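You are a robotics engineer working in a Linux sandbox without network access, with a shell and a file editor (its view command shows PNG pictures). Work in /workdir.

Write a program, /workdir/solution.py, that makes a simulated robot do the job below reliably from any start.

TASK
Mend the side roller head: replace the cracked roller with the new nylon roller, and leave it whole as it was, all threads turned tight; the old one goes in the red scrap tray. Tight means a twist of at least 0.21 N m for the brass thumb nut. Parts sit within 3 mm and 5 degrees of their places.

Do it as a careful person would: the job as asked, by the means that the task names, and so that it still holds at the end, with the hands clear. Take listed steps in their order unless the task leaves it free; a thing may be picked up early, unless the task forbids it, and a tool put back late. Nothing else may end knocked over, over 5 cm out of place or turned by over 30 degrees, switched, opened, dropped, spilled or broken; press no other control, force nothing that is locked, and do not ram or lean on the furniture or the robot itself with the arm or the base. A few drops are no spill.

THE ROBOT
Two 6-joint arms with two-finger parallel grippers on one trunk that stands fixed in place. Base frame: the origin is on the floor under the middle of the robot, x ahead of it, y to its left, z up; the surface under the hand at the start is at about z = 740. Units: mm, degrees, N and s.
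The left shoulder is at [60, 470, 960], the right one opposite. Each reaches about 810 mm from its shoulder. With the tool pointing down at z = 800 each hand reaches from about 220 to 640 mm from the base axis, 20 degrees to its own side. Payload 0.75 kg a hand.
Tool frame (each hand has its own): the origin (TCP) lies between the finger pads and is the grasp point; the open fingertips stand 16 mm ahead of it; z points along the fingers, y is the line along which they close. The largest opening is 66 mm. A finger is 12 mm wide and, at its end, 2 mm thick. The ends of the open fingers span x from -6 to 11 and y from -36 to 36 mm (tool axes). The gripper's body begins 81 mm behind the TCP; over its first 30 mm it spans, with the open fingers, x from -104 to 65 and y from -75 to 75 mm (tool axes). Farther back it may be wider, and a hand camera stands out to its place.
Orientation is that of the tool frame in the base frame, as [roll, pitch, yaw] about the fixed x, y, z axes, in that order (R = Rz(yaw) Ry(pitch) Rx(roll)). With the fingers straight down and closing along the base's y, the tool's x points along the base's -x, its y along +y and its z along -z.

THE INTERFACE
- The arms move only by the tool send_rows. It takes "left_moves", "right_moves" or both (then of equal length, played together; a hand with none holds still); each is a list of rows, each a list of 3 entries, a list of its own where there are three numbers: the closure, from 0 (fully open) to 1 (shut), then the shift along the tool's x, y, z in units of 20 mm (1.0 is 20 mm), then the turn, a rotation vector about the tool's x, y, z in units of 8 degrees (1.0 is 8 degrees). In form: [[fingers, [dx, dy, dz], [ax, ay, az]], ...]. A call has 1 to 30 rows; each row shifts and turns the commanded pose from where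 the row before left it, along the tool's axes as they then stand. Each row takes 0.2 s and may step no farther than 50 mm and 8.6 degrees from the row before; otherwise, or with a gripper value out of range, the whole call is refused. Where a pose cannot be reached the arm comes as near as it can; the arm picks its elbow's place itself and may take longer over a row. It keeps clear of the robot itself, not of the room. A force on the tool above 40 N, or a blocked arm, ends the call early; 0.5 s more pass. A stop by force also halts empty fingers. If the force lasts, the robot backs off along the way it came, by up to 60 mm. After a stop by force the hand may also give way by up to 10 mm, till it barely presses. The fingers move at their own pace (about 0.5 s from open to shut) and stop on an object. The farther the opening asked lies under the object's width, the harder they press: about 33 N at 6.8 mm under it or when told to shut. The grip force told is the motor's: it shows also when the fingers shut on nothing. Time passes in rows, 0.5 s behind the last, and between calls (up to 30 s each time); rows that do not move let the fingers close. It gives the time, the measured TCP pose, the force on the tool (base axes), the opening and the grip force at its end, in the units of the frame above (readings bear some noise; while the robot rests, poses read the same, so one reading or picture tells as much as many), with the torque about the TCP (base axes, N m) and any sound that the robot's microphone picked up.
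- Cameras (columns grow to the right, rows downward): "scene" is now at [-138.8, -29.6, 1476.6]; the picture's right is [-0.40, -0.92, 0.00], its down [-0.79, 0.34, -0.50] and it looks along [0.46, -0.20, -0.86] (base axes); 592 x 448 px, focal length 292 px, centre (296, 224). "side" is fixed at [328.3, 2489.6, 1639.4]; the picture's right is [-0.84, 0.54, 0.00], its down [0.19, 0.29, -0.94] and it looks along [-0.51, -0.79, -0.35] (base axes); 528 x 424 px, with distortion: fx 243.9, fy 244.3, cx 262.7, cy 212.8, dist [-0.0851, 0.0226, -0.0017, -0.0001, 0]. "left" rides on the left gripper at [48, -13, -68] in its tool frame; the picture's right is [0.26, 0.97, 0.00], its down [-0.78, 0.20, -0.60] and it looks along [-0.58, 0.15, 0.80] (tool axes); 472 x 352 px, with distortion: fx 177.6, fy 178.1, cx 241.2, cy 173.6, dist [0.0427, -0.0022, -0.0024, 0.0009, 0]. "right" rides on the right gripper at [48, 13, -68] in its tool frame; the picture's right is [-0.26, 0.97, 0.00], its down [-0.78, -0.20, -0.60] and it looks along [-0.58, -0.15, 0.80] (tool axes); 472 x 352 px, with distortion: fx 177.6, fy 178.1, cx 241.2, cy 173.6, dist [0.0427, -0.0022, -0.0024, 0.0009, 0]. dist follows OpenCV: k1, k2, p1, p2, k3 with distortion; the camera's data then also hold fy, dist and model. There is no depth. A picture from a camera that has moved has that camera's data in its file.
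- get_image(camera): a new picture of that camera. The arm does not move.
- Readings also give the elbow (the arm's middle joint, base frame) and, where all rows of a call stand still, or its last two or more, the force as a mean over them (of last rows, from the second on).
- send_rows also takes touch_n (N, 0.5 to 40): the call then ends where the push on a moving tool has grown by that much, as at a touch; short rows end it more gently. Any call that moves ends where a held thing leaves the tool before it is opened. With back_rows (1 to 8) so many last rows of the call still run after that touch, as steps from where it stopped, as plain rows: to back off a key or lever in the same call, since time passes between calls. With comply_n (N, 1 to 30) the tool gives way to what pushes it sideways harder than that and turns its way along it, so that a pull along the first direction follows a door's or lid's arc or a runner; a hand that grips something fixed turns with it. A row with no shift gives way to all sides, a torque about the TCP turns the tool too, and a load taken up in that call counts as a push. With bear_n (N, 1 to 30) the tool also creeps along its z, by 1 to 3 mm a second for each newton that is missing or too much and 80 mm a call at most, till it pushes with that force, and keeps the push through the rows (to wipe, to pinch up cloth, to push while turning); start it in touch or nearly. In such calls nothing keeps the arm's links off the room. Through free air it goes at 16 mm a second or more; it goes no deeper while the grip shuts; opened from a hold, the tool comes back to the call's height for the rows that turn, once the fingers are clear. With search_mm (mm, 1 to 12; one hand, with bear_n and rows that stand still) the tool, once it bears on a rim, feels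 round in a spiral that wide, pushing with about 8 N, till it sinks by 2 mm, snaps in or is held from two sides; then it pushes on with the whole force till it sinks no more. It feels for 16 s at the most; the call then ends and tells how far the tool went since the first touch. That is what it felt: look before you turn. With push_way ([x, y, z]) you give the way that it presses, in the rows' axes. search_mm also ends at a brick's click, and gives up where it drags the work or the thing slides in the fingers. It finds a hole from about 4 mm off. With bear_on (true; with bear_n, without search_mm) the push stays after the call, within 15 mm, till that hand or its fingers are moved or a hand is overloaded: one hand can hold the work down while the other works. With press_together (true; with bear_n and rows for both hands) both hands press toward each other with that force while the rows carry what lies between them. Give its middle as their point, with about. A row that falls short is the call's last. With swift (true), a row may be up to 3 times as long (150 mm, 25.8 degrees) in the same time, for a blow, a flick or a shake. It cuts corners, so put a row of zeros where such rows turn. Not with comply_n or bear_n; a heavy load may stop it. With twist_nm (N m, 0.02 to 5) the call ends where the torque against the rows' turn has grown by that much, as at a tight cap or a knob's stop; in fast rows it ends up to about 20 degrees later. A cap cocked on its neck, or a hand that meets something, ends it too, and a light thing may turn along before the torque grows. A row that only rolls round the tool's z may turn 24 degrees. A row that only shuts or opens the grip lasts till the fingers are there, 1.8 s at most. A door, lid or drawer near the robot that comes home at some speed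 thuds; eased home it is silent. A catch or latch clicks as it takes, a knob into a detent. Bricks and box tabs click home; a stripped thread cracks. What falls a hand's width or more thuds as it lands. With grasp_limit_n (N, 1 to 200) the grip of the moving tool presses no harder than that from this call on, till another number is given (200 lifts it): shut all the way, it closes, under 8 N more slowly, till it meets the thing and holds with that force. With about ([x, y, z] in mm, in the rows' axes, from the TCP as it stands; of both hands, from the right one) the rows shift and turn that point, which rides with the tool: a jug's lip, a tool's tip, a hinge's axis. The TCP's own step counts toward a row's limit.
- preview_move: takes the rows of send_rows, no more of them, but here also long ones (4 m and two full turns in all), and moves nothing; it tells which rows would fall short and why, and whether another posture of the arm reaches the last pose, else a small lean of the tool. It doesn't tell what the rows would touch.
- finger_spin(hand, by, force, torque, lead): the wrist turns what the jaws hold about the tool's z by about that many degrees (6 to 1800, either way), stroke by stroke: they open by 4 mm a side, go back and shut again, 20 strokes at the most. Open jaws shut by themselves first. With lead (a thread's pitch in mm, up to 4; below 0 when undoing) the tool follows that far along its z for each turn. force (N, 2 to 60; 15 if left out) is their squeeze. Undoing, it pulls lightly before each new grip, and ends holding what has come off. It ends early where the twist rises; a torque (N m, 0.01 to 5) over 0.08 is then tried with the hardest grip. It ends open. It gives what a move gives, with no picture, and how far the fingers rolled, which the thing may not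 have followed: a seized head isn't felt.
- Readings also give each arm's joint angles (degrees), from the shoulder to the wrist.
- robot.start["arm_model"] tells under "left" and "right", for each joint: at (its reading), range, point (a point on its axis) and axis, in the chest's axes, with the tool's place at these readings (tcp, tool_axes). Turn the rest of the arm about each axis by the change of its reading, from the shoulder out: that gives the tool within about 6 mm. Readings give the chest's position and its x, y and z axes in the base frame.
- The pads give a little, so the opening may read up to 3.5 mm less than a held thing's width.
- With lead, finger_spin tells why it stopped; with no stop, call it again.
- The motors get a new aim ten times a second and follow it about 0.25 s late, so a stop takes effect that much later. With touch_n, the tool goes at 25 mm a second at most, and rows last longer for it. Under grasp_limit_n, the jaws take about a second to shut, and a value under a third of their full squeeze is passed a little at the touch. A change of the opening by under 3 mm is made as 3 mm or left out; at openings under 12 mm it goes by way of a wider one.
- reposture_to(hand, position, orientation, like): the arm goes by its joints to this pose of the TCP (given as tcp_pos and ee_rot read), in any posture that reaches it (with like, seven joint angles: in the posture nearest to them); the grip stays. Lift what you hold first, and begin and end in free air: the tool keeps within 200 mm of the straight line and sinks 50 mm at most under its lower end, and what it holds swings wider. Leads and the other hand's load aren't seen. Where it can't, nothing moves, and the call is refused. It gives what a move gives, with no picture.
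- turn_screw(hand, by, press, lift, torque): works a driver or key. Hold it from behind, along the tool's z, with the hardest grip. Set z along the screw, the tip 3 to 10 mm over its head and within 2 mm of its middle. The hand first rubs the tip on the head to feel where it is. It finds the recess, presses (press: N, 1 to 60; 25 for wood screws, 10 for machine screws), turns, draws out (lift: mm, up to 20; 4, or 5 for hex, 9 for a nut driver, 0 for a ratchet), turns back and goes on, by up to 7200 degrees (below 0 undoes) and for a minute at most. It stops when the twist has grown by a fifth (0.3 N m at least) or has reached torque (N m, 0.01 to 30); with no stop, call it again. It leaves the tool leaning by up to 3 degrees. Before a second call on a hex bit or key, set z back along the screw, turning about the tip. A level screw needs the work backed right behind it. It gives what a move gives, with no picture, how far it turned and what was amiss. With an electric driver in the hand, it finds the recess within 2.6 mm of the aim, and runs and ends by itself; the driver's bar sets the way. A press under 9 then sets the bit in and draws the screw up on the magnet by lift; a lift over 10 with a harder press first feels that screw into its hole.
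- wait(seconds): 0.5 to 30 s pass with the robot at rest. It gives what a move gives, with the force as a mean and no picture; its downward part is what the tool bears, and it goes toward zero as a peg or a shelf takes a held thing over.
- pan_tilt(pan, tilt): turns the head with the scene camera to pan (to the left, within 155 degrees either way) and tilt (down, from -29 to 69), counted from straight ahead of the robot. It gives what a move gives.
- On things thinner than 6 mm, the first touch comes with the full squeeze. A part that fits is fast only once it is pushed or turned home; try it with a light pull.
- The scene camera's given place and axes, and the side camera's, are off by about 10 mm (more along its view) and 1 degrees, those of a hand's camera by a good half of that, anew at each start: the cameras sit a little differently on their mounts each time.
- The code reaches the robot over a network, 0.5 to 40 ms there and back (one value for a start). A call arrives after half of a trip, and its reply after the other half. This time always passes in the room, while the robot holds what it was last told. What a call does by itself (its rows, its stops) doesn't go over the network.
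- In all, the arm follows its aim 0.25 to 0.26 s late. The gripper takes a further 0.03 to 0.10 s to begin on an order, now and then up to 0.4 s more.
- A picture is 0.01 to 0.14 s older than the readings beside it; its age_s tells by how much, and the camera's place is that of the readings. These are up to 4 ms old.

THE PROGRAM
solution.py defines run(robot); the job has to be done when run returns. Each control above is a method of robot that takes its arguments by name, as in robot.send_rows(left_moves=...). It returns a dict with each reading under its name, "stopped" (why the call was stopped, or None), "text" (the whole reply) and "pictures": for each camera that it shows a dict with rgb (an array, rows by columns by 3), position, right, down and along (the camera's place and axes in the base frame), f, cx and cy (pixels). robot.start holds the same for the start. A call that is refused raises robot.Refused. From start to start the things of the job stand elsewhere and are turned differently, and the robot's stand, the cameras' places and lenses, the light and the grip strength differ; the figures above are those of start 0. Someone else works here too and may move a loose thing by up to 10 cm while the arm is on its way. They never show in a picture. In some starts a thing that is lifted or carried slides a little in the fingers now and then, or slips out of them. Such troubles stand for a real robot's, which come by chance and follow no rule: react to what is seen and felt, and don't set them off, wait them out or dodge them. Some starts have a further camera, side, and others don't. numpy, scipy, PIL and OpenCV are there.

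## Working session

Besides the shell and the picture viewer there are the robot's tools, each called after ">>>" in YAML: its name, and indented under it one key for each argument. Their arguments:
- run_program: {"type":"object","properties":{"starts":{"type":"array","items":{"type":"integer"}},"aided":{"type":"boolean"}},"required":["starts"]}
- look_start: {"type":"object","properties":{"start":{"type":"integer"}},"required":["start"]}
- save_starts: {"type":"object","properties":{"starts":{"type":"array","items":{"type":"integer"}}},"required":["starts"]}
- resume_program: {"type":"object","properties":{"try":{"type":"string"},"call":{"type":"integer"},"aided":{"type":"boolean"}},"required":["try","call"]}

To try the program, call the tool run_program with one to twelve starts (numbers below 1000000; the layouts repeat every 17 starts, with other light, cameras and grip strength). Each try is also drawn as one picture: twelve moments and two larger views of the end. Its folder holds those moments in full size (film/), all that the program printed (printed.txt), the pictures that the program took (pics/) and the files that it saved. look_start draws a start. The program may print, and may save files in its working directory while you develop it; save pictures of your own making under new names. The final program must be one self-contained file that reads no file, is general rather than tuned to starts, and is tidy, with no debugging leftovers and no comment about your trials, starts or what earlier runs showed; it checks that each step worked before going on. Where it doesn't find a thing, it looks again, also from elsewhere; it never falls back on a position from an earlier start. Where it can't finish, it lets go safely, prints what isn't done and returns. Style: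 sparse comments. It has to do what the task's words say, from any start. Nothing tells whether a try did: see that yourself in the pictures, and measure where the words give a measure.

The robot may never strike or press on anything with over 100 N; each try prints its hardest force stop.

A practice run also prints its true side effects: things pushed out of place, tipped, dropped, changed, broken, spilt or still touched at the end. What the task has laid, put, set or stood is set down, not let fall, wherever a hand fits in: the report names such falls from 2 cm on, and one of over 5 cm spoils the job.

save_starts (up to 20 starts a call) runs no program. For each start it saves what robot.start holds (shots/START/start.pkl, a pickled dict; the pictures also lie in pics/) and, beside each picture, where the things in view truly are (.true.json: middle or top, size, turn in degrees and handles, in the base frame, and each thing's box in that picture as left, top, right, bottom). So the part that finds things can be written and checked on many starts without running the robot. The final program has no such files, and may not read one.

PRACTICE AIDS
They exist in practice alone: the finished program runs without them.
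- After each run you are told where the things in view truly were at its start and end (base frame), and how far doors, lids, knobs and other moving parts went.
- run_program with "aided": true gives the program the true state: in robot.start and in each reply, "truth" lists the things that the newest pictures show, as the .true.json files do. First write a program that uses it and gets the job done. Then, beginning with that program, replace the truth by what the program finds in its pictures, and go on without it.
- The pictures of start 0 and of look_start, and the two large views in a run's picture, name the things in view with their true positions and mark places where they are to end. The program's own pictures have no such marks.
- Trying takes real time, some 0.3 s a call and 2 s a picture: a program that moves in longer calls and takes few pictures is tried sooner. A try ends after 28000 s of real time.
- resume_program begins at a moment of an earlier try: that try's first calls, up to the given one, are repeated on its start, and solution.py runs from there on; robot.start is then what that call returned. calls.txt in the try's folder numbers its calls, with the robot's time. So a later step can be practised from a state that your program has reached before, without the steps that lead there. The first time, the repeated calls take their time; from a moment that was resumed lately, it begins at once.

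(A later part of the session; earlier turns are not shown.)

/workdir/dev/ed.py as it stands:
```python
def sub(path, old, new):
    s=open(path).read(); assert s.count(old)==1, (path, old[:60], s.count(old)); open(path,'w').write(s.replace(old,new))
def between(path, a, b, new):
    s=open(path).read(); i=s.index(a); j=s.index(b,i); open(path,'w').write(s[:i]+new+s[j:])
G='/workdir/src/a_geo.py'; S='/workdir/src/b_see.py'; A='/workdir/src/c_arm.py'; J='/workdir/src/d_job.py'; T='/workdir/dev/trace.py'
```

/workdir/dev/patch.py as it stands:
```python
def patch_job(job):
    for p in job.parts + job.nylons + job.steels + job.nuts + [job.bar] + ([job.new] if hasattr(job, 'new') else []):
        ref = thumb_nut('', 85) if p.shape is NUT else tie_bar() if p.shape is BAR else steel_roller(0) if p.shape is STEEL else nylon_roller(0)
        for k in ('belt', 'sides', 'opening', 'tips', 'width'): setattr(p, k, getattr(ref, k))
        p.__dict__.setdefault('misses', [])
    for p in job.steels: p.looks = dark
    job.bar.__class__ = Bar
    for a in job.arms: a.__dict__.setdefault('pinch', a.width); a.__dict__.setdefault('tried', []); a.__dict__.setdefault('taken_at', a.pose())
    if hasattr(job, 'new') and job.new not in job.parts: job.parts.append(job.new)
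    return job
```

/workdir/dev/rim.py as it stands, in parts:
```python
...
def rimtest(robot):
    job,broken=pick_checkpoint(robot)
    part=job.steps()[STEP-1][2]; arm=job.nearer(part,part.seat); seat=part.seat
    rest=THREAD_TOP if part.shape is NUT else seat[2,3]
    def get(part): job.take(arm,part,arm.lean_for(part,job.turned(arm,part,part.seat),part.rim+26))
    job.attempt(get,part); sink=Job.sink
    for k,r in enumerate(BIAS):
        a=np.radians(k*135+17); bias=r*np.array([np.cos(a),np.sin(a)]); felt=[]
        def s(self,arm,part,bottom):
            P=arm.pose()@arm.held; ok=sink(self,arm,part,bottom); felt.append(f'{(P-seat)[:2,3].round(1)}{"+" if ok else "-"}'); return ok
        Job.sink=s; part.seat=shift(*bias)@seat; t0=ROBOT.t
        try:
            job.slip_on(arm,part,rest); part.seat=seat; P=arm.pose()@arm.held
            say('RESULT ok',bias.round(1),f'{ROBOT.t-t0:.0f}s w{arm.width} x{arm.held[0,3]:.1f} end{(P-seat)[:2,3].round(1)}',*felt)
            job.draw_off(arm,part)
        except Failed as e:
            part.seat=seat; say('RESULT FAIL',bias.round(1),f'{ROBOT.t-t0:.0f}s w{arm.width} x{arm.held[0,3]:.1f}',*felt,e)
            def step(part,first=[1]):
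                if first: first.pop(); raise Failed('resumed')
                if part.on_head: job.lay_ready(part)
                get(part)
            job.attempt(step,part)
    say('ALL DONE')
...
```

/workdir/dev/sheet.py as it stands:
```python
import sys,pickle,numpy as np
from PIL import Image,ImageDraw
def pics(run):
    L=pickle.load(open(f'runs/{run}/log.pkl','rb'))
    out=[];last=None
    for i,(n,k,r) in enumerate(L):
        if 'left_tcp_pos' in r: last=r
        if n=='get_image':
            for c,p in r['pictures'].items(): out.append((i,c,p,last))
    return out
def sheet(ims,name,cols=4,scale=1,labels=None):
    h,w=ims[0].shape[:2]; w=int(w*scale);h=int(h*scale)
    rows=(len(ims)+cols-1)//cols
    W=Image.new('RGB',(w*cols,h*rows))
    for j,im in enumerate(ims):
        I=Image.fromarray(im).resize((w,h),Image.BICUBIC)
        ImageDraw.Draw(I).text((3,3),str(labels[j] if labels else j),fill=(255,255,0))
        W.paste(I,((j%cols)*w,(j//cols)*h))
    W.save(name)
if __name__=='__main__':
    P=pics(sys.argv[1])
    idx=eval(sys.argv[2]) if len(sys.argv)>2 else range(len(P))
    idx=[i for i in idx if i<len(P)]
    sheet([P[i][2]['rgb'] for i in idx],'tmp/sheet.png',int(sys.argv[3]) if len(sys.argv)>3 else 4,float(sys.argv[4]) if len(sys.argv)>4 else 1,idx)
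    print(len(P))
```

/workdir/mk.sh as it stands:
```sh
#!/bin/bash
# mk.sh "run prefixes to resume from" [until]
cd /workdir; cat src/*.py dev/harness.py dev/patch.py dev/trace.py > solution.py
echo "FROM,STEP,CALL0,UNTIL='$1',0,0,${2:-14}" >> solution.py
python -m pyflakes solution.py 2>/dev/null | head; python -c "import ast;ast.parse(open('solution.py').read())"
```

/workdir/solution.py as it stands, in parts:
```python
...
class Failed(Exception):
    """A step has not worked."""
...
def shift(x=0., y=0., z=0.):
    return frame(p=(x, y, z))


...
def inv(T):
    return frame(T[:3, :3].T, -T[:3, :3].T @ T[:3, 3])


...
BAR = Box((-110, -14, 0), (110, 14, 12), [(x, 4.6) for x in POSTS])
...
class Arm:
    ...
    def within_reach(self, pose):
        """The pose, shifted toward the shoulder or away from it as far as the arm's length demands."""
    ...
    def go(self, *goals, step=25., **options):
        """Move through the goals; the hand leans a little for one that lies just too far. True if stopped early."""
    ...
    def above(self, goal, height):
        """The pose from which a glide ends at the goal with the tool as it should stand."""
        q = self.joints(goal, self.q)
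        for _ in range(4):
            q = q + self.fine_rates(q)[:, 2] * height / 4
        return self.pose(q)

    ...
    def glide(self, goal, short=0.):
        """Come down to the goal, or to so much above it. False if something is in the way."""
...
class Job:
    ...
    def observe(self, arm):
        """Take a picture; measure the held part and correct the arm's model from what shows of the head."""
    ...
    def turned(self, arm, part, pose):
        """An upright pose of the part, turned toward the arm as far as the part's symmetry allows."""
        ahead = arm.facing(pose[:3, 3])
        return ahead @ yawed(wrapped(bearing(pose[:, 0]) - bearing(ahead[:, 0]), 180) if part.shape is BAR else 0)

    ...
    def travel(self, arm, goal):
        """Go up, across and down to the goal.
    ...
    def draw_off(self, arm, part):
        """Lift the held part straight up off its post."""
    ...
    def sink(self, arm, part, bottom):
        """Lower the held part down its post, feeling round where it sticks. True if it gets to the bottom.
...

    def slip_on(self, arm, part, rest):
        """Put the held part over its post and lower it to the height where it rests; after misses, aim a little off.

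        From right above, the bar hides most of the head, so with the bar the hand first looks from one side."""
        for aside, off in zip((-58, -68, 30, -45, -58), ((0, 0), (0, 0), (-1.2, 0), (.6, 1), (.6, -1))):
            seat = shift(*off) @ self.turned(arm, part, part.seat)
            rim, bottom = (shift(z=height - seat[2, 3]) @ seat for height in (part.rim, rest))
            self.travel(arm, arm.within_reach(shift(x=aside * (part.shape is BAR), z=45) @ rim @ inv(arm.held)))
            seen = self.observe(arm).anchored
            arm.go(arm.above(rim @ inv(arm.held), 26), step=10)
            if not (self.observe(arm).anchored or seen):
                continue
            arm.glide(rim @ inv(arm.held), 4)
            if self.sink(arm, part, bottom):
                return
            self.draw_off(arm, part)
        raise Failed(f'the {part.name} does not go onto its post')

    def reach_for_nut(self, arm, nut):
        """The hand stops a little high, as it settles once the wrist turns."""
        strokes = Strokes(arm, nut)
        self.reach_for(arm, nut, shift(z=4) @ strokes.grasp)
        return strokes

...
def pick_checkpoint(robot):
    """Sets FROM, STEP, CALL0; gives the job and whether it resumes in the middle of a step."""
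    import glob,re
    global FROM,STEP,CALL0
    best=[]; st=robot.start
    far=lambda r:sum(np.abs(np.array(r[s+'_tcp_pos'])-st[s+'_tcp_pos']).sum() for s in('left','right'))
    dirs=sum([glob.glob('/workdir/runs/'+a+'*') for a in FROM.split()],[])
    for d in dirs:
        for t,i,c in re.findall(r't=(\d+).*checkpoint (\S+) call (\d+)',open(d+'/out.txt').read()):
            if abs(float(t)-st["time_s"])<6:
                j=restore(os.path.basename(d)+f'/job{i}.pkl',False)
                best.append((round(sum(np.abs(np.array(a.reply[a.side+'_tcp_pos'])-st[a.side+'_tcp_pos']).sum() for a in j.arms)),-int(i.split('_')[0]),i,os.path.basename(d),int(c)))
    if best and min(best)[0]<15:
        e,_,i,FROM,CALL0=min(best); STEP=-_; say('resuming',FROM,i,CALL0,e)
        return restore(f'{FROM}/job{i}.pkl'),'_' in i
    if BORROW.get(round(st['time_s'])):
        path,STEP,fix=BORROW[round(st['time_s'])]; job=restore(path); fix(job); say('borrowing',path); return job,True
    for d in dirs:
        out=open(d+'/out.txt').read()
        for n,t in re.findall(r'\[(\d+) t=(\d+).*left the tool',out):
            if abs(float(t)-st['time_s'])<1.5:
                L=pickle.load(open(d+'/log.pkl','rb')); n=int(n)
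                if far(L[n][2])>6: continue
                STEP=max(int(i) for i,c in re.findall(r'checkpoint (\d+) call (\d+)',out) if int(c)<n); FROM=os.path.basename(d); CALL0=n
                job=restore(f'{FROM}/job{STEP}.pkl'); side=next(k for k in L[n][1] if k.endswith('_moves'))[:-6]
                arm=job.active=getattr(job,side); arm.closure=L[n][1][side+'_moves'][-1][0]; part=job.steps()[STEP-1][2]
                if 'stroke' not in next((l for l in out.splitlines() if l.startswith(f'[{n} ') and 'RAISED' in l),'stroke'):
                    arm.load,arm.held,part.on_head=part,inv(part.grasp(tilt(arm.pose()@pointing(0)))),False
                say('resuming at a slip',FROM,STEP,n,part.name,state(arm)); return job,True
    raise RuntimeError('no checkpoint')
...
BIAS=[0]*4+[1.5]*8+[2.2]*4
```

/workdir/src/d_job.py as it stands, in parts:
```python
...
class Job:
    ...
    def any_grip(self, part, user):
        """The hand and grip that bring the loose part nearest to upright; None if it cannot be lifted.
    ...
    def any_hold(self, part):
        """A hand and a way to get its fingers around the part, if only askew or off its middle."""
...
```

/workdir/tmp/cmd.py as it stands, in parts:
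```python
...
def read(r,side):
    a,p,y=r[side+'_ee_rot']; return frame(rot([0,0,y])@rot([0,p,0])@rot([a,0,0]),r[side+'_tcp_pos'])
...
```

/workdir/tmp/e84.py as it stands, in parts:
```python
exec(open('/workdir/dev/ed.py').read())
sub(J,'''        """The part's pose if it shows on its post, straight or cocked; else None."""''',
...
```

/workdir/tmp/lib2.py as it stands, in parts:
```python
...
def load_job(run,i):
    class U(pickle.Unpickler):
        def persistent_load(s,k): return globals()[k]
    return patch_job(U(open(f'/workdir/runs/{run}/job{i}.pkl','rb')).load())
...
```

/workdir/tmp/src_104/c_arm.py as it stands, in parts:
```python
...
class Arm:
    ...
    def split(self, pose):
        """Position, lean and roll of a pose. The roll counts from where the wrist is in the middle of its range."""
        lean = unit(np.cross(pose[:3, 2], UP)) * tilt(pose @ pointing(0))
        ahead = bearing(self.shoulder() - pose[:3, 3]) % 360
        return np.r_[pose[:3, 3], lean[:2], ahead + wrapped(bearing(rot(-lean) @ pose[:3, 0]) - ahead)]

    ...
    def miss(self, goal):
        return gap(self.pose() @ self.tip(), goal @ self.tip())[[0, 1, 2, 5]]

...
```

```bash
cd /workdir && python - <<'EOF'
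import re
L=open('/workdir/runs/112_start220/out.txt').read().splitlines()
num=lambda s:[float(x) for x in re.findall(r'-?\d+\.?\d*',s)]
g=None
for l in L:
    if ' glide ' in l and 'load[' in l: g=num(re.search(r'load\[(.*?)\]',l).group(1)); n0=int(l[1:].split()[0])
    if ' lower R' in l and g and '112.' in l:
        p=num(re.search(r'load\[(.*?)\]',l).group(1)); goal=num(re.search(r'lower R \[(.*?)\]',l).group(1)); F=re.search(r'F\[.*?\]',l).group(0); n=int(l[1:].split()[0])
        print(n,'goal',round(goal[0],1),round(goal[1]+85,1),'| from',g[0],round(g[1]+85,1),g[2],'| to',p[0],round(p[1]+85,1),p[2],'calls',n-n0,F,'OK' if p[2]<115 else ''); g=None
EOF
```

```text
20 goal 0.0 0.0 | from -0.9 0.1 122.4 | to -0.3 -0.1 112.2 calls 1 F[-1.4, -0.7, 3.5] OK
34 goal 0.0 0.0 | from -1.8 -0.5 122.6 | to -0.7 0.0 112.3 calls 1 F[-0.4, 1.5, -2.1] OK
49 goal 0.0 0.0 | from 0.2 0.1 122.4 | to -1.4 -0.5 112.3 calls 1 F[1.5, 0.2, -3.8] OK
63 goal 0.0 0.0 | from 0.2 -0.4 123.0 | to -1.7 -0.6 118.4 calls 2 F[-1.7, -1.4, -0.6] 
78 goal 0.0 0.0 | from -1.2 -1.4 122.0 | to -0.6 0.2 111.9 calls 2 F[-1.0, -1.2, 3.3] OK
93 goal -1.4 -0.4 | from -2.4 0.1 124.0 | to -0.8 -0.1 112.2 calls 2 F[0.2, 0.9, 1.7] OK
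109 goal 1.3 -0.7 | from 1.8 -1.3 123.0 | to 0.3 -3.6 119.2 calls 2 F[-3.4, -3.2, -1.0] 
124 goal 1.3 -0.7 | from 1.1 -1.4 121.5 | to 1.5 -1.4 120.6 calls 2 F[-3.0, -2.0, 0.0] 
138 goal 0.1 -0.7 | from 0.5 0.0 123.1 | to -1.0 -0.4 111.9 calls 1 F[-1.7, -0.7, -1.1] OK
153 goal -0.4 1.4 | from -0.9 0.8 123.2 | to -0.8 1.1 118.6 calls 2 F[-4.2, -2.1, -1.0] 
167 goal -0.4 1.4 | from -0.5 1.0 120.7 | to -1.1 0.4 120.1 calls 1 F[-2.1, -1.5, 0.0] 
182 goal -1.6 1.4 | from -1.4 1.6 122.6 | to -2.2 1.1 119.7 calls 2 F[-1.2, -0.1, 0.5] 
197 goal 0.2 2.4 | from 0.4 2.9 123.4 | to -0.8 1.3 119.6 calls 2 F[-3.9, -3.2, -0.5] 
211 goal 0.2 0.4 | from -1.4 0.2 123.8 | to 1.5 1.2 118.3 calls 2 F[-0.3, -1.5, 0.9] 
245 goal -0.7 -1.3 | from -1.2 -1.3 122.7 | to -1.0 -0.4 112.4 calls 2 F[-0.1, 0.8, -0.2] OK
259 goal 1.4 0.4 | from 2.3 0.1 119.7 | to 2.7 -0.5 120.6 calls 1 F[-0.4, -0.2, 0.5] 
273 goal 1.4 0.4 | from 0.8 0.2 122.4 | to -0.7 -1.4 118.6 calls 2 F[-2.9, -3.0, -1.2] 
288 goal 0.2 0.4 | from -0.4 -0.2 119.8 | to 0.0 0.4 118.4 calls 2 F[1.1, 0.4, 3.3] 
302 goal 2.0 1.4 | from 0.9 0.1 121.3 | to 2.2 1.0 118.7 calls 2 F[-0.8, -0.1, -0.9] 
318 goal 2.0 -0.6 | from 2.4 -0.5 123.6 | to 0.4 -0.8 119.5 calls 2 F[-2.8, -1.9, -1.4] 
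351 goal -1.3 0.7 | from -2.5 -0.1 122.7 | to -1.0 -0.1 112.4 calls 2 F[-0.3, 0.1, 2.2] OK
365 goal 0.4 -1.4 | from -0.7 -1.8 122.2 | to 0.3 -1.5 120.9 calls 2 F[-3.0, -2.4, -0.1] 
379 goal 0.4 -1.4 | from -0.4 -1.3 124.0 | to -0.2 -1.4 118.8 calls 2 F[0.1, -0.5, -1.0] 
392 goal -0.8 -1.4 | from -1.3 -2.8 123.2 | to -0.4 -2.0 120.5 calls 2 F[-2.7, -1.9, -0.9] 
406 goal 1.0 -0.4 | from 0.8 -0.9 123.2 | to -1.5 -0.6 113.8 calls 2 F[1.8, 1.5, -2.7] OK
420 goal 0.7 1.3 | from 0.1 0.4 118.7 | to -0.1 0.4 118.6 calls 1 F[-2.6, -1.2, -0.2] 
435 goal 0.7 1.3 | from -0.1 1.6 122.2 | to -1.0 0.9 119.4 calls 3 F[-4.7, -2.8, -0.7] 
449 goal -0.5 1.3 | from -1.3 1.5 120.1 | to -1.1 0.0 112.1 calls 2 F[-1.9, -1.7, 0.5] OK
529 goal -2.1 -0.6 | from -3.3 -1.2 121.5 | to -1.6 -0.5 116.0 calls 3 F[0.5, 0.3, -1.3] 
541 goal -2.1 -0.6 | from -3.0 -0.5 123.5 | to -0.8 0.0 112.2 calls 1 F[-0.9, -0.8, -2.4] OK
556 goal 1.9 -1.0 | from 0.7 -1.1 119.6 | to 0.2 -1.4 118.7 calls 1 F[-1.3, -0.6, -0.8] 
571 goal 1.9 -1.0 | from 0.2 -2.4 122.7 | to 2.4 -0.8 118.4 calls 2 F[1.8, 1.4, 1.1] 
585 goal 0.7 -1.0 | from -0.7 -2.4 119.8 | to 1.4 -0.7 118.1 calls 2 F[0.7, -0.8, 4.1] 
601 goal 2.5 0.0 | from 2.8 -0.3 122.3 | to 0.5 -1.6 118.4 calls 2 F[-3.4, -2.7, -0.2] 
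615 goal 2.5 -2.0 | from 2.5 -1.9 122.1 | to 2.4 -2.4 118.3 calls 2 F[-2.9, -0.9, 0.8] 
651 goal -0.6 2.1 | from 0.5 3.4 123.8 | to -1.3 1.9 118.7 calls 3 F[-2.7, -1.7, -1.1] 
666 goal -0.6 2.1 | from -1.8 1.5 123.6 | to -0.5 2.3 118.8 calls 2 F[-0.2, -0.2, -0.1] 
681 goal -1.8 2.1 | from -2.2 0.8 119.9 | to -0.6 0.1 111.9 calls 2 F[-0.6, -1.0, 2.9] OK
696 goal -1.0 -1.9 | from -1.4 -1.9 122.5 | to -1.8 -3.1 118.2 calls 2 F[-2.4, -1.3, -0.5] 
711 goal -1.0 -1.9 | from -0.9 -2.9 120.8 | to -2.6 -2.6 118.6 calls 2 F[0.8, 1.5, 1.6] 
726 goal -2.2 -1.9 | from -2.7 -2.4 121.6 | to -3.2 -2.9 119.0 calls 2 F[-2.7, -2.3, -0.8] 
739 goal -0.4 -0.9 | from -0.6 -1.3 121.6 | to -0.6 0.1 112.0 calls 1 F[-1.6, -1.5, 3.4] OK
```

```bash
cd /workdir && python - <<'EOF'
import re,glob,numpy as np
num=lambda s:[float(x) for x in re.findall(r'-?\d+\.?\d*',s)]
R={'L':[],'R':[]}; miss=[]; tot=0
for f in sorted(glob.glob('/workdir/runs/0[5-9]*_start*/out.txt')+glob.glob('/workdir/runs/107*/out.txt')):
    g=None
    for l in open(f):
        if ' glide ' in l and 'load[' in l: g=num(re.search(r'load\[(.*?)\]',l).group(1))
        m=re.search(r' lower ([LR]) \[(.*?)\]',l)
        if m and g and abs(num(m.group(2))[2]-112)<.1 and 'load[' in l:
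            p=num(re.search(r'load\[(.*?)\]',l).group(1)); s=np.sign(p[1]); tot+=1
            if p[2]<115: R[m.group(1)].append((p[0],p[1]*s-85,p[2],g[0],g[1]*s-85))
            else: miss.append((f.split('/')[-2],m.group(1),g[0],round(g[1]*s-85,1),g[2],'->',p[0],round(p[1]*s-85,1),p[2]))
        if m: g=None
for k,v in R.items(): v=np.array(v); print(k,len(v),v.mean(0).round(2),v.std(0).round(2))
print(tot,len(miss))
for m in miss: print(*m)
EOF
```

```text
L 24 [-4.1000e-01  5.0000e-02  1.1254e+02 -2.2000e-01  4.1000e-01] [0.38 0.48 0.75 0.57 0.6 ]
R 32 [ -0.5   -0.14 112.29  -0.3    0.15] [0.47 0.34 0.59 0.34 0.57]
68 12
058_start63 L 0.8 0.0 120.9 -> -0.2 -0.3 118.6
058_start65 L -0.3 0.4 121.4 -> 0.3 -0.5 118.3
077_start93 R 0.2 0.8 119.4 -> 0.2 0.7 119.0
078_start93 R 1.2 -0.2 122.8 -> 0.3 0.5 119.8
078_start93 L 0.5 1.3 119.8 -> 1.5 0.2 118.6
079_start93 L 0.6 0.0 123.3 -> -0.4 0.5 118.0
089_start187 L -0.9 0.5 121.3 -> -0.3 0.1 118.6
089_start188 L 0.0 -0.2 123.7 -> -1.1 1.2 118.1
089_start190 R 0.1 -0.1 123.8 -> 0.5 1.0 119.7
089_start192 R 0.3 -0.8 122.6 -> -0.1 0.1 118.1
089_start193 R -0.2 -0.2 122.9 -> -0.1 -0.4 117.0
107_start220 L -0.0 0.0 122.7 -> 0.1 -0.4 119.7
```

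```bash
cd /workdir && python - <<'EOF'
exec(open('/workdir/dev/ed.py').read())
between(J,'''    def slip_on(self, arm, part, rest):
''','''    def reach_for_nut(''','''    def slip_on(self, arm, part, rest):
        """Put the held part over its post and lower it to the height where it rests.

        From right above, the bar hides most of the head, so with the bar the hand first looks from one side."""
        seat = self.turned(arm, part, part.seat)
        rim, bottom = (shift(z=height - seat[2, 3]) @ seat for height in (part.rim, rest))
        for aside in np.array([-58, -68, 30, -45, -58, -68]) * (part.shape is BAR):
            self.travel(arm, arm.within_reach(shift(x=aside, z=45) @ rim @ inv(arm.held)))
            seen = self.observe(arm).anchored
            arm.go(arm.above(rim @ inv(arm.held), 26), step=10)
            if not (self.observe(arm).anchored or seen):
                continue
            arm.glide(rim @ inv(arm.held), 4)
            if self.sink(arm, part, bottom):
                return
            self.draw_off(arm, part)
        raise Failed(f'the {part.name} does not go onto its post')

''')
s=open('dev/rim.py').read()
s=s.replace("for k,r in enumerate(BIAS):","for k,r in enumerate(BIAS):").replace("bias=r*np.array([np.cos(a),np.sin(a)])","bias=np.array([r,0.])")
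open('dev/rim.py','w').write(s)
EOF
./mk.sh "107 089" 14; cat dev/rim.py >> solution.py; echo "BIAS=[0,-.6]*8" >> solution.py; for r in 089_start188 089_start190 089_start193 089_start187; do echo $r $(grep -E "checkpoint 1[01] " runs/$r/out.txt | sed -E 's/.*checkpoint//' | tr '\n' ';'); done
```

```text
089_start188 10 call 274; 11 call 336;
089_start190 10 call 254; 11 call 324;
089_start193 10 call 277; 11 call 342;
089_start187 10 call 261; 11 call 326;
```

>>> resume_program:
  try: "089_start188"
  call: 336

```text
start 188: the program ran to its end; ended at 1038 s after 473 calls; force stops 0; side effects: former nut is still touched; picture: runs/113_start188/film.png
truly, at the start (base frame, mm): nylon roller middle [450.0, 15.0, 784.0], turned -90.0 degrees; steel roller middle [450.0, 15.0, 818.0], turned -90.0 degrees; nylon roller middle [576.0, 161.0, 760.0], turned 5.0 degrees; steel roller middle [450.0, -70.0, 818.0], turned -90.0 degrees; nylon roller middle [450.0, -155.0, 784.0], turned -90.0 degrees; steel roller middle [450.0, -155.0, 818.0], turned -90.0 degrees; tie bar middle [450.0, -70.0, 839.0], turned -90.0 degrees; brass thumb nut middle [450.0, 15.0, 853.0], turned -90.0 degrees; brass thumb nut middle [450.0, -155.0, 853.0], turned -90.0 degrees; cracked roller middle [450.0, -70.0, 784.0], turned -90.0 degrees; former scrap top [465.0, -345.0, 744.0], turned -90.0 degrees; red scrap tray middle [465.0, -345.0, 755.0], turned -90.0 degrees; hose spigot middle [433.0, 336.0, 765.0], turned -90.0 degrees
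truly, at the end (base frame, mm): nylon roller middle [450.0, 15.0, 784.0], turned -90.0 degrees; steel roller middle [450.0, 15.0, 818.0], turned -90.0 degrees; nylon roller middle [450.0, -70.0, 784.0], turned -58.0 degrees; steel roller middle [450.0, -70.0, 818.0], turned -60.0 degrees; nylon roller middle [450.0, -155.0, 784.0], turned -90.0 degrees; steel roller middle [450.0, -155.0, 818.0], turned -90.0 degrees; tie bar middle [451.0, -69.0, 839.0], turned -90.0 degrees; brass thumb nut middle [449.0, 16.0, 881.0], turned -156.0 degrees; brass thumb nut middle [450.0, -155.0, 853.0], turned -156.0 degrees; cracked roller middle [466.0, -344.0, 764.0], turned -118.0 degrees; former scrap top [465.0, -345.0, 744.0], turned -90.0 degrees; red scrap tray middle [465.0, -345.0, 755.0], turned -90.0 degrees; vent cap middle [573.0, 336.0, 757.0], turned 90.0 degrees; roller leaflet middle [811.0, -59.0, 873.0], turned -89.0 degrees
```

>>> resume_program:
  try: "089_start190"
  call: 254

```text
start 190: the program ran to its end; ended at 912 s after 460 calls; force stops 0; side effects: former nut is still touched; picture: runs/114_start190/film.png
truly, at the start (base frame, mm): nylon roller middle [450.0, 15.0, 784.0], turned -90.0 degrees; steel roller middle [450.0, 15.0, 818.0], turned -90.0 degrees; nylon roller middle [286.0, 33.0, 760.0], turned 145.0 degrees; steel roller middle [450.0, -70.0, 818.0], turned -90.0 degrees; nylon roller middle [450.0, -155.0, 784.0], turned -90.0 degrees; steel roller middle [450.0, -155.0, 818.0], turned -90.0 degrees; tie bar middle [450.0, -70.0, 839.0], turned -90.0 degrees; brass thumb nut middle [450.0, 15.0, 853.0], turned -90.0 degrees; brass thumb nut middle [450.0, -155.0, 853.0], turned -90.0 degrees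; cracked roller middle [450.0, -70.0, 784.0], turned -90.0 degrees; former scrap top [465.0, -345.0, 744.0], turned -90.0 degrees; red scrap tray middle [465.0, -345.0, 755.0], turned -90.0 degrees
truly, at the end (base frame, mm): nylon roller middle [450.0, 15.0, 784.0], turned -90.0 degrees; steel roller middle [450.0, 15.0, 818.0], turned -90.0 degrees; nylon roller middle [450.0, -70.0, 784.0], turned 129.0 degrees; steel roller middle [450.0, -70.0, 818.0], turned -118.0 degrees; nylon roller middle [450.0, -155.0, 784.0], turned -90.0 degrees; steel roller middle [450.0, -155.0, 818.0], turned -90.0 degrees; tie bar middle [451.0, -70.0, 839.0], turned -90.0 degrees; brass thumb nut middle [342.0, 128.0, 748.0], turned -164.0 degrees; brass thumb nut middle [451.0, -154.0, 882.0], turned 109.0 degrees; cracked roller middle [469.0, -345.0, 764.0], turned -118.0 degrees; former scrap top [465.0, -345.0, 744.0], turned -90.0 degrees; red scrap tray middle [465.0, -345.0, 755.0], turned -90.0 degrees; hose spigot middle [433.0, 336.0, 765.0], turned -90.0 degrees; drain plug middle [443.0, 408.0, 765.0], turned -90.0 degrees; roller leaflet middle [802.0, -140.0, 873.0], turned -84.0 degrees; black thumb nut middle [510.0, 336.0, 756.0], turned 90.0 degrees
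```

>>> resume_program:
  try: "089_start187"
  call: 326

```text
start 187: the program ran to its end; ended at 948 s after 428 calls; force stops 0; side effects: former nut is still touched; picture: runs/115_start187/film.png
truly, at the start (base frame, mm): nylon roller middle [450.0, 65.0, 784.0], turned -90.0 degrees; steel roller middle [450.0, 65.0, 818.0], turned -90.0 degrees; nylon roller middle [344.0, 52.0, 760.0], turned 110.0 degrees; steel roller middle [450.0, -20.0, 818.0], turned -90.0 degrees; nylon roller middle [450.0, -105.0, 784.0], turned -90.0 degrees; steel roller middle [450.0, -105.0, 818.0], turned -90.0 degrees; tie bar middle [450.0, -20.0, 839.0], turned -90.0 degrees; brass thumb nut middle [450.0, 65.0, 853.0], turned -90.0 degrees; brass thumb nut middle [450.0, -105.0, 853.0], turned -90.0 degrees; cracked roller middle [450.0, -20.0, 784.0], turned -90.0 degrees; former scrap top [465.0, -295.0, 744.0], turned -90.0 degrees; hose spigot middle [433.0, 386.0, 765.0], turned -90.0 degrees; red scrap tray middle [465.0, -295.0, 755.0], turned -90.0 degrees; drain plug middle [443.0, 458.0, 765.0], turned -90.0 degrees
truly, at the end (base frame, mm): nylon roller middle [450.0, 65.0, 784.0], turned -90.0 degrees; steel roller middle [450.0, 65.0, 818.0], turned -90.0 degrees; nylon roller middle [450.0, -20.0, 784.0], turned 97.0 degrees; steel roller middle [450.0, -20.0, 818.0], turned -88.0 degrees; nylon roller middle [450.0, -105.0, 784.0], turned -90.0 degrees; tie bar middle [450.0, -21.0, 839.0], turned -90.0 degrees; brass thumb nut middle [448.0, 66.0, 876.0], turned 148.0 degrees; cracked roller middle [467.0, -294.0, 764.0], turned -114.0 degrees; former scrap top [465.0, -295.0, 744.0], turned -90.0 degrees; red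 scrap tray middle [465.0, -295.0, 755.0], turned -90.0 degrees; roller leaflet middle [774.0, -105.0, 873.0], turned -80.0 degrees; float ball middle [573.0, 458.0, 769.0], turned 90.0 degrees
```

```bash
cd /workdir && cat > dev/rimsum.py <<'EOF'
import re,sys,glob
for a in sys.argv[1:]:
  for f in glob.glob(f'/workdir/runs/{a}_*/out.txt'):
    S={}; print(f.split('/')[-2]); w=[]
    for l in open(f):
        if 'RESULT' in l:
            l=re.sub(r' +',' ',l).replace('[ ','[').replace(' ]',']')
            b=re.search(r'RESULT \w+ (\[.*?\])',l).group(1).replace('-0.]','0.]'); S.setdefault(b,[]).append(''.join(re.findall(r'\]([+-])',l))+('!' if 'FAIL' in l else ''))
            w.append(re.search(r' w([\d.]+)',l).group(1)+re.search(r'end(\[.*?\])|$',l).group(0)[3:])
            if 'FAIL' in l: print('  ',l.strip()[:220])
    for b,v in S.items(): print('  ',b,*v)
    print('  ',*w)
EOF
python dev/rimsum.py 113 114 115
```

```text
113_start188
   [0. 0.] + + -+ + + -----+ + +
   [-0.6 0.] + + + --+ ----+ -----+ + +
   28.9[-1.2 -0.2] 28.9[-1.1 0.] 28.7[-0.7 -0.5] 28.7[-0.7 -0.1] 28.5[-0.9 -0.4] 28.4[-0.7 0.] 28.3[-0.5 -0.4] 28.3[-0.8 0.] 28.2[-0.9 -0.5] 28.2[-0.5 -0.1] 28.2[-0.3 -0.2] 28.2[-0.4 -0.3] 28.2[-0.7 0.2] 28.2[-1. 0.5] 28.2[-0.8 0.] 28.2[-0.7 -0.5]
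114_start190
   [395 t=841 r=595] RESULT FAIL [0. 0.] 74s w28.2 x7.4 [0.1 -0.1]- [0.1 -0.2]- [0.7 0.5]- [-0.5 0.6]- [0.2 -0.6]- [-0.8 -0.6]- the right thumb nut does not go onto its post
   [0. 0.] + + + -+ ---+ + ------! +
   [-0.6 0.] + + -+ -+ -+ --+ + +
   28.9[-0.5 -0.1] 28.9[-0.7 -0.4] 28.6[-0.9 -0.7] 28.2[-0.3 -0.2] 28.2[-0.6 -0.2] 28.2[-1.1 -0.1] 28.6[-2. -0.8] 28.6[-1.4 -0.6] 28.6[-2.3 -0.7] 28.6[-1.5 -0.1] 28.6[-1.5 -0.4] 28.6[-1.8 -1.1] 28.2 28.9[-1.2 -0.4] 28.2[-1.6 -0.8] 28.6[-1.1 -0.6]
115_start187
   [0. 0.] + + + -+ ----+ + + --+
   [-0.6 0.] + + -+ + ---+ -+ --+ +
   29.0[0.3 -0.4] 28.3[-0.1 0.1] 28.3[0.5 0.1] 28.3[0.2 0.4] 28.3[0.3 0.] 28.3[0.4 0.6] 28.3[0.4 0.5] 28.3[-0.2 0.8] 28.3[0.4 0.6] 28.3[0.4 0.7] 28.3[0.5 0.7] 28.3[1. 0.4] 28.1[0.4 0.6] 28.3[0.5 0.8] 28.3[1. 0.4] 28.3[0.5 0.5]
```

```bash
cd /workdir && cat > dev/behind.py <<'EOF'
exec(open('/workdir/tmp/lib2.py').read())
import functools
@functools.cache
def gripper(width):
    fingers = [(x, side * min(width / 2 + 2 + .43 * back, 75), 16 - back) for back in range(0, 100, 12)
               for side in (-1, 1) for x in (-2 - .37 * back, 3, 8 + .2 * back)]
    gape = [(3, y, 16) for y in np.linspace(-width / 2, width / 2, 9)]
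    body = np.mgrid[-104:66:13, -75:76:15, -111:-80:30].reshape(3, -1).T
    body = body[(abs(body[:,0])<41)|(abs(body[:,1])<31)]
    camera = np.mgrid[35:66:15, -36:37:12, -55:-54].reshape(3, -1).T
    return np.vstack([fingers, gape, body, camera])
for run in sys.argv[1:]:
    job=load_job(run,10); part=job.nuts[0]; print(run,job.right.head[:3,3])
    for x in (60,75,90,105,120):
        line=''
        for y in range(-150,151,30):
            part.pose=shift(x,y)
            a=job.any_grip(part,job.right)
            if a: s=f'{a[0].side[0]}{a[1][1]:02d}'
            else:
                try: job.any_hold(part); s='hld'
                except Failed: s='---'
            line+=s+' '
        print(x,line,flush=True)
EOF
(python dev/behind.py 089_start186 > tmp/b1.txt &  python dev/behind.py 089_start188 > tmp/b2.txt; wait); cat tmp/b1.txt tmp/b2.txt
```

```text
089_start186 [494.17 -67.47 739.8 ]
60 hld --- --- --- --- --- --- --- --- --- --- 
75 hld hld --- --- --- --- --- --- --- --- --- 
90 r15 hld --- --- --- --- --- --- --- l45 l21 
105 r15 r09 r15 --- hld --- --- --- --- l39 l27 
120 r15 r15 r15 hld --- --- --- --- --- l45 l33 
089_start188 [449.5  -70.65 743.14]
60 hld --- --- --- --- --- --- --- --- --- hld 
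75 hld hld --- --- --- --- --- --- --- hld hld 
90 r09 r27 hld hld hld --- --- --- --- --- l09 
105 r15 r09 r09 r09 hld --- --- --- --- l21 l15 
120 r15 r15 r09 r09 r15 r15 --- --- l33 l21 l15 
```

```bash
cd /workdir && cat src/*.py > solution.py && diff tmp/solution_104.py solution.py; awk 'length>120' solution.py | wc -l; rm -rf tmp/src_116; cp -r src tmp/src_116; cp solution.py tmp/solution_116.py
```

```text
1596a1597,1610
>     def sink(self, arm, part, bottom):
>         """Lower the held part down its post, feeling round where it sticks. True if it gets to the bottom.
> 
>         A nut that has caught on the post's tip is not rubbed there, as that would work it out of the fingers."""
>         height, enough = self.lower(arm, bottom), max(2, (part.rim - bottom[2, 3]) / 10)
>         for _ in range(3):
>             if height < enough or part.shape is NUT and bottom[2, 3] + height > part.rim - 3:
>                 break
>             arm.rows([STILL] * 5, bear_n=5, search_mm=3, push_way=(-arm.pose()[2, :3]).tolist())
>             before, height = height, self.lower(arm, bottom)
>             if before - height < 2 or apart(arm.pose() @ arm.held, bottom) > 8:
>                 break
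>         return height < enough and apart(arm.pose() @ arm.held, bottom) < 8
> 
1601,1603c1615,1617
<         seat, enough = self.turned(arm, part, part.seat), max(2, (part.rim - rest) / 10)
<         rim, bottom = shift(z=part.rim - seat[2, 3]) @ seat, shift(z=rest - seat[2, 3]) @ seat
<         for aside in np.array([-58, -68, 30, -45]) * (part.shape is BAR):
---
>         seat = self.turned(arm, part, part.seat)
>         rim, bottom = (shift(z=height - seat[2, 3]) @ seat for height in (part.rim, rest))
>         for aside in np.array([-58, -68, 30, -45, -58, -68]) * (part.shape is BAR):
1610,1618c1624
<             height = self.lower(arm, bottom)
<             for _ in range(3):
<                 if height < enough:
<                     break
<                 arm.rows([STILL] * 5, bear_n=5, search_mm=3, push_way=(-arm.pose()[2, :3]).tolist())
<                 before, height = height, self.lower(arm, bottom)
<                 if before - height < 2 or apart(arm.pose() @ arm.held, seat) > 8:
<                     break
<             if height < enough and apart(arm.pose() @ arm.held, seat) < 8:
---
>             if self.sink(arm, part, bottom):
0
```

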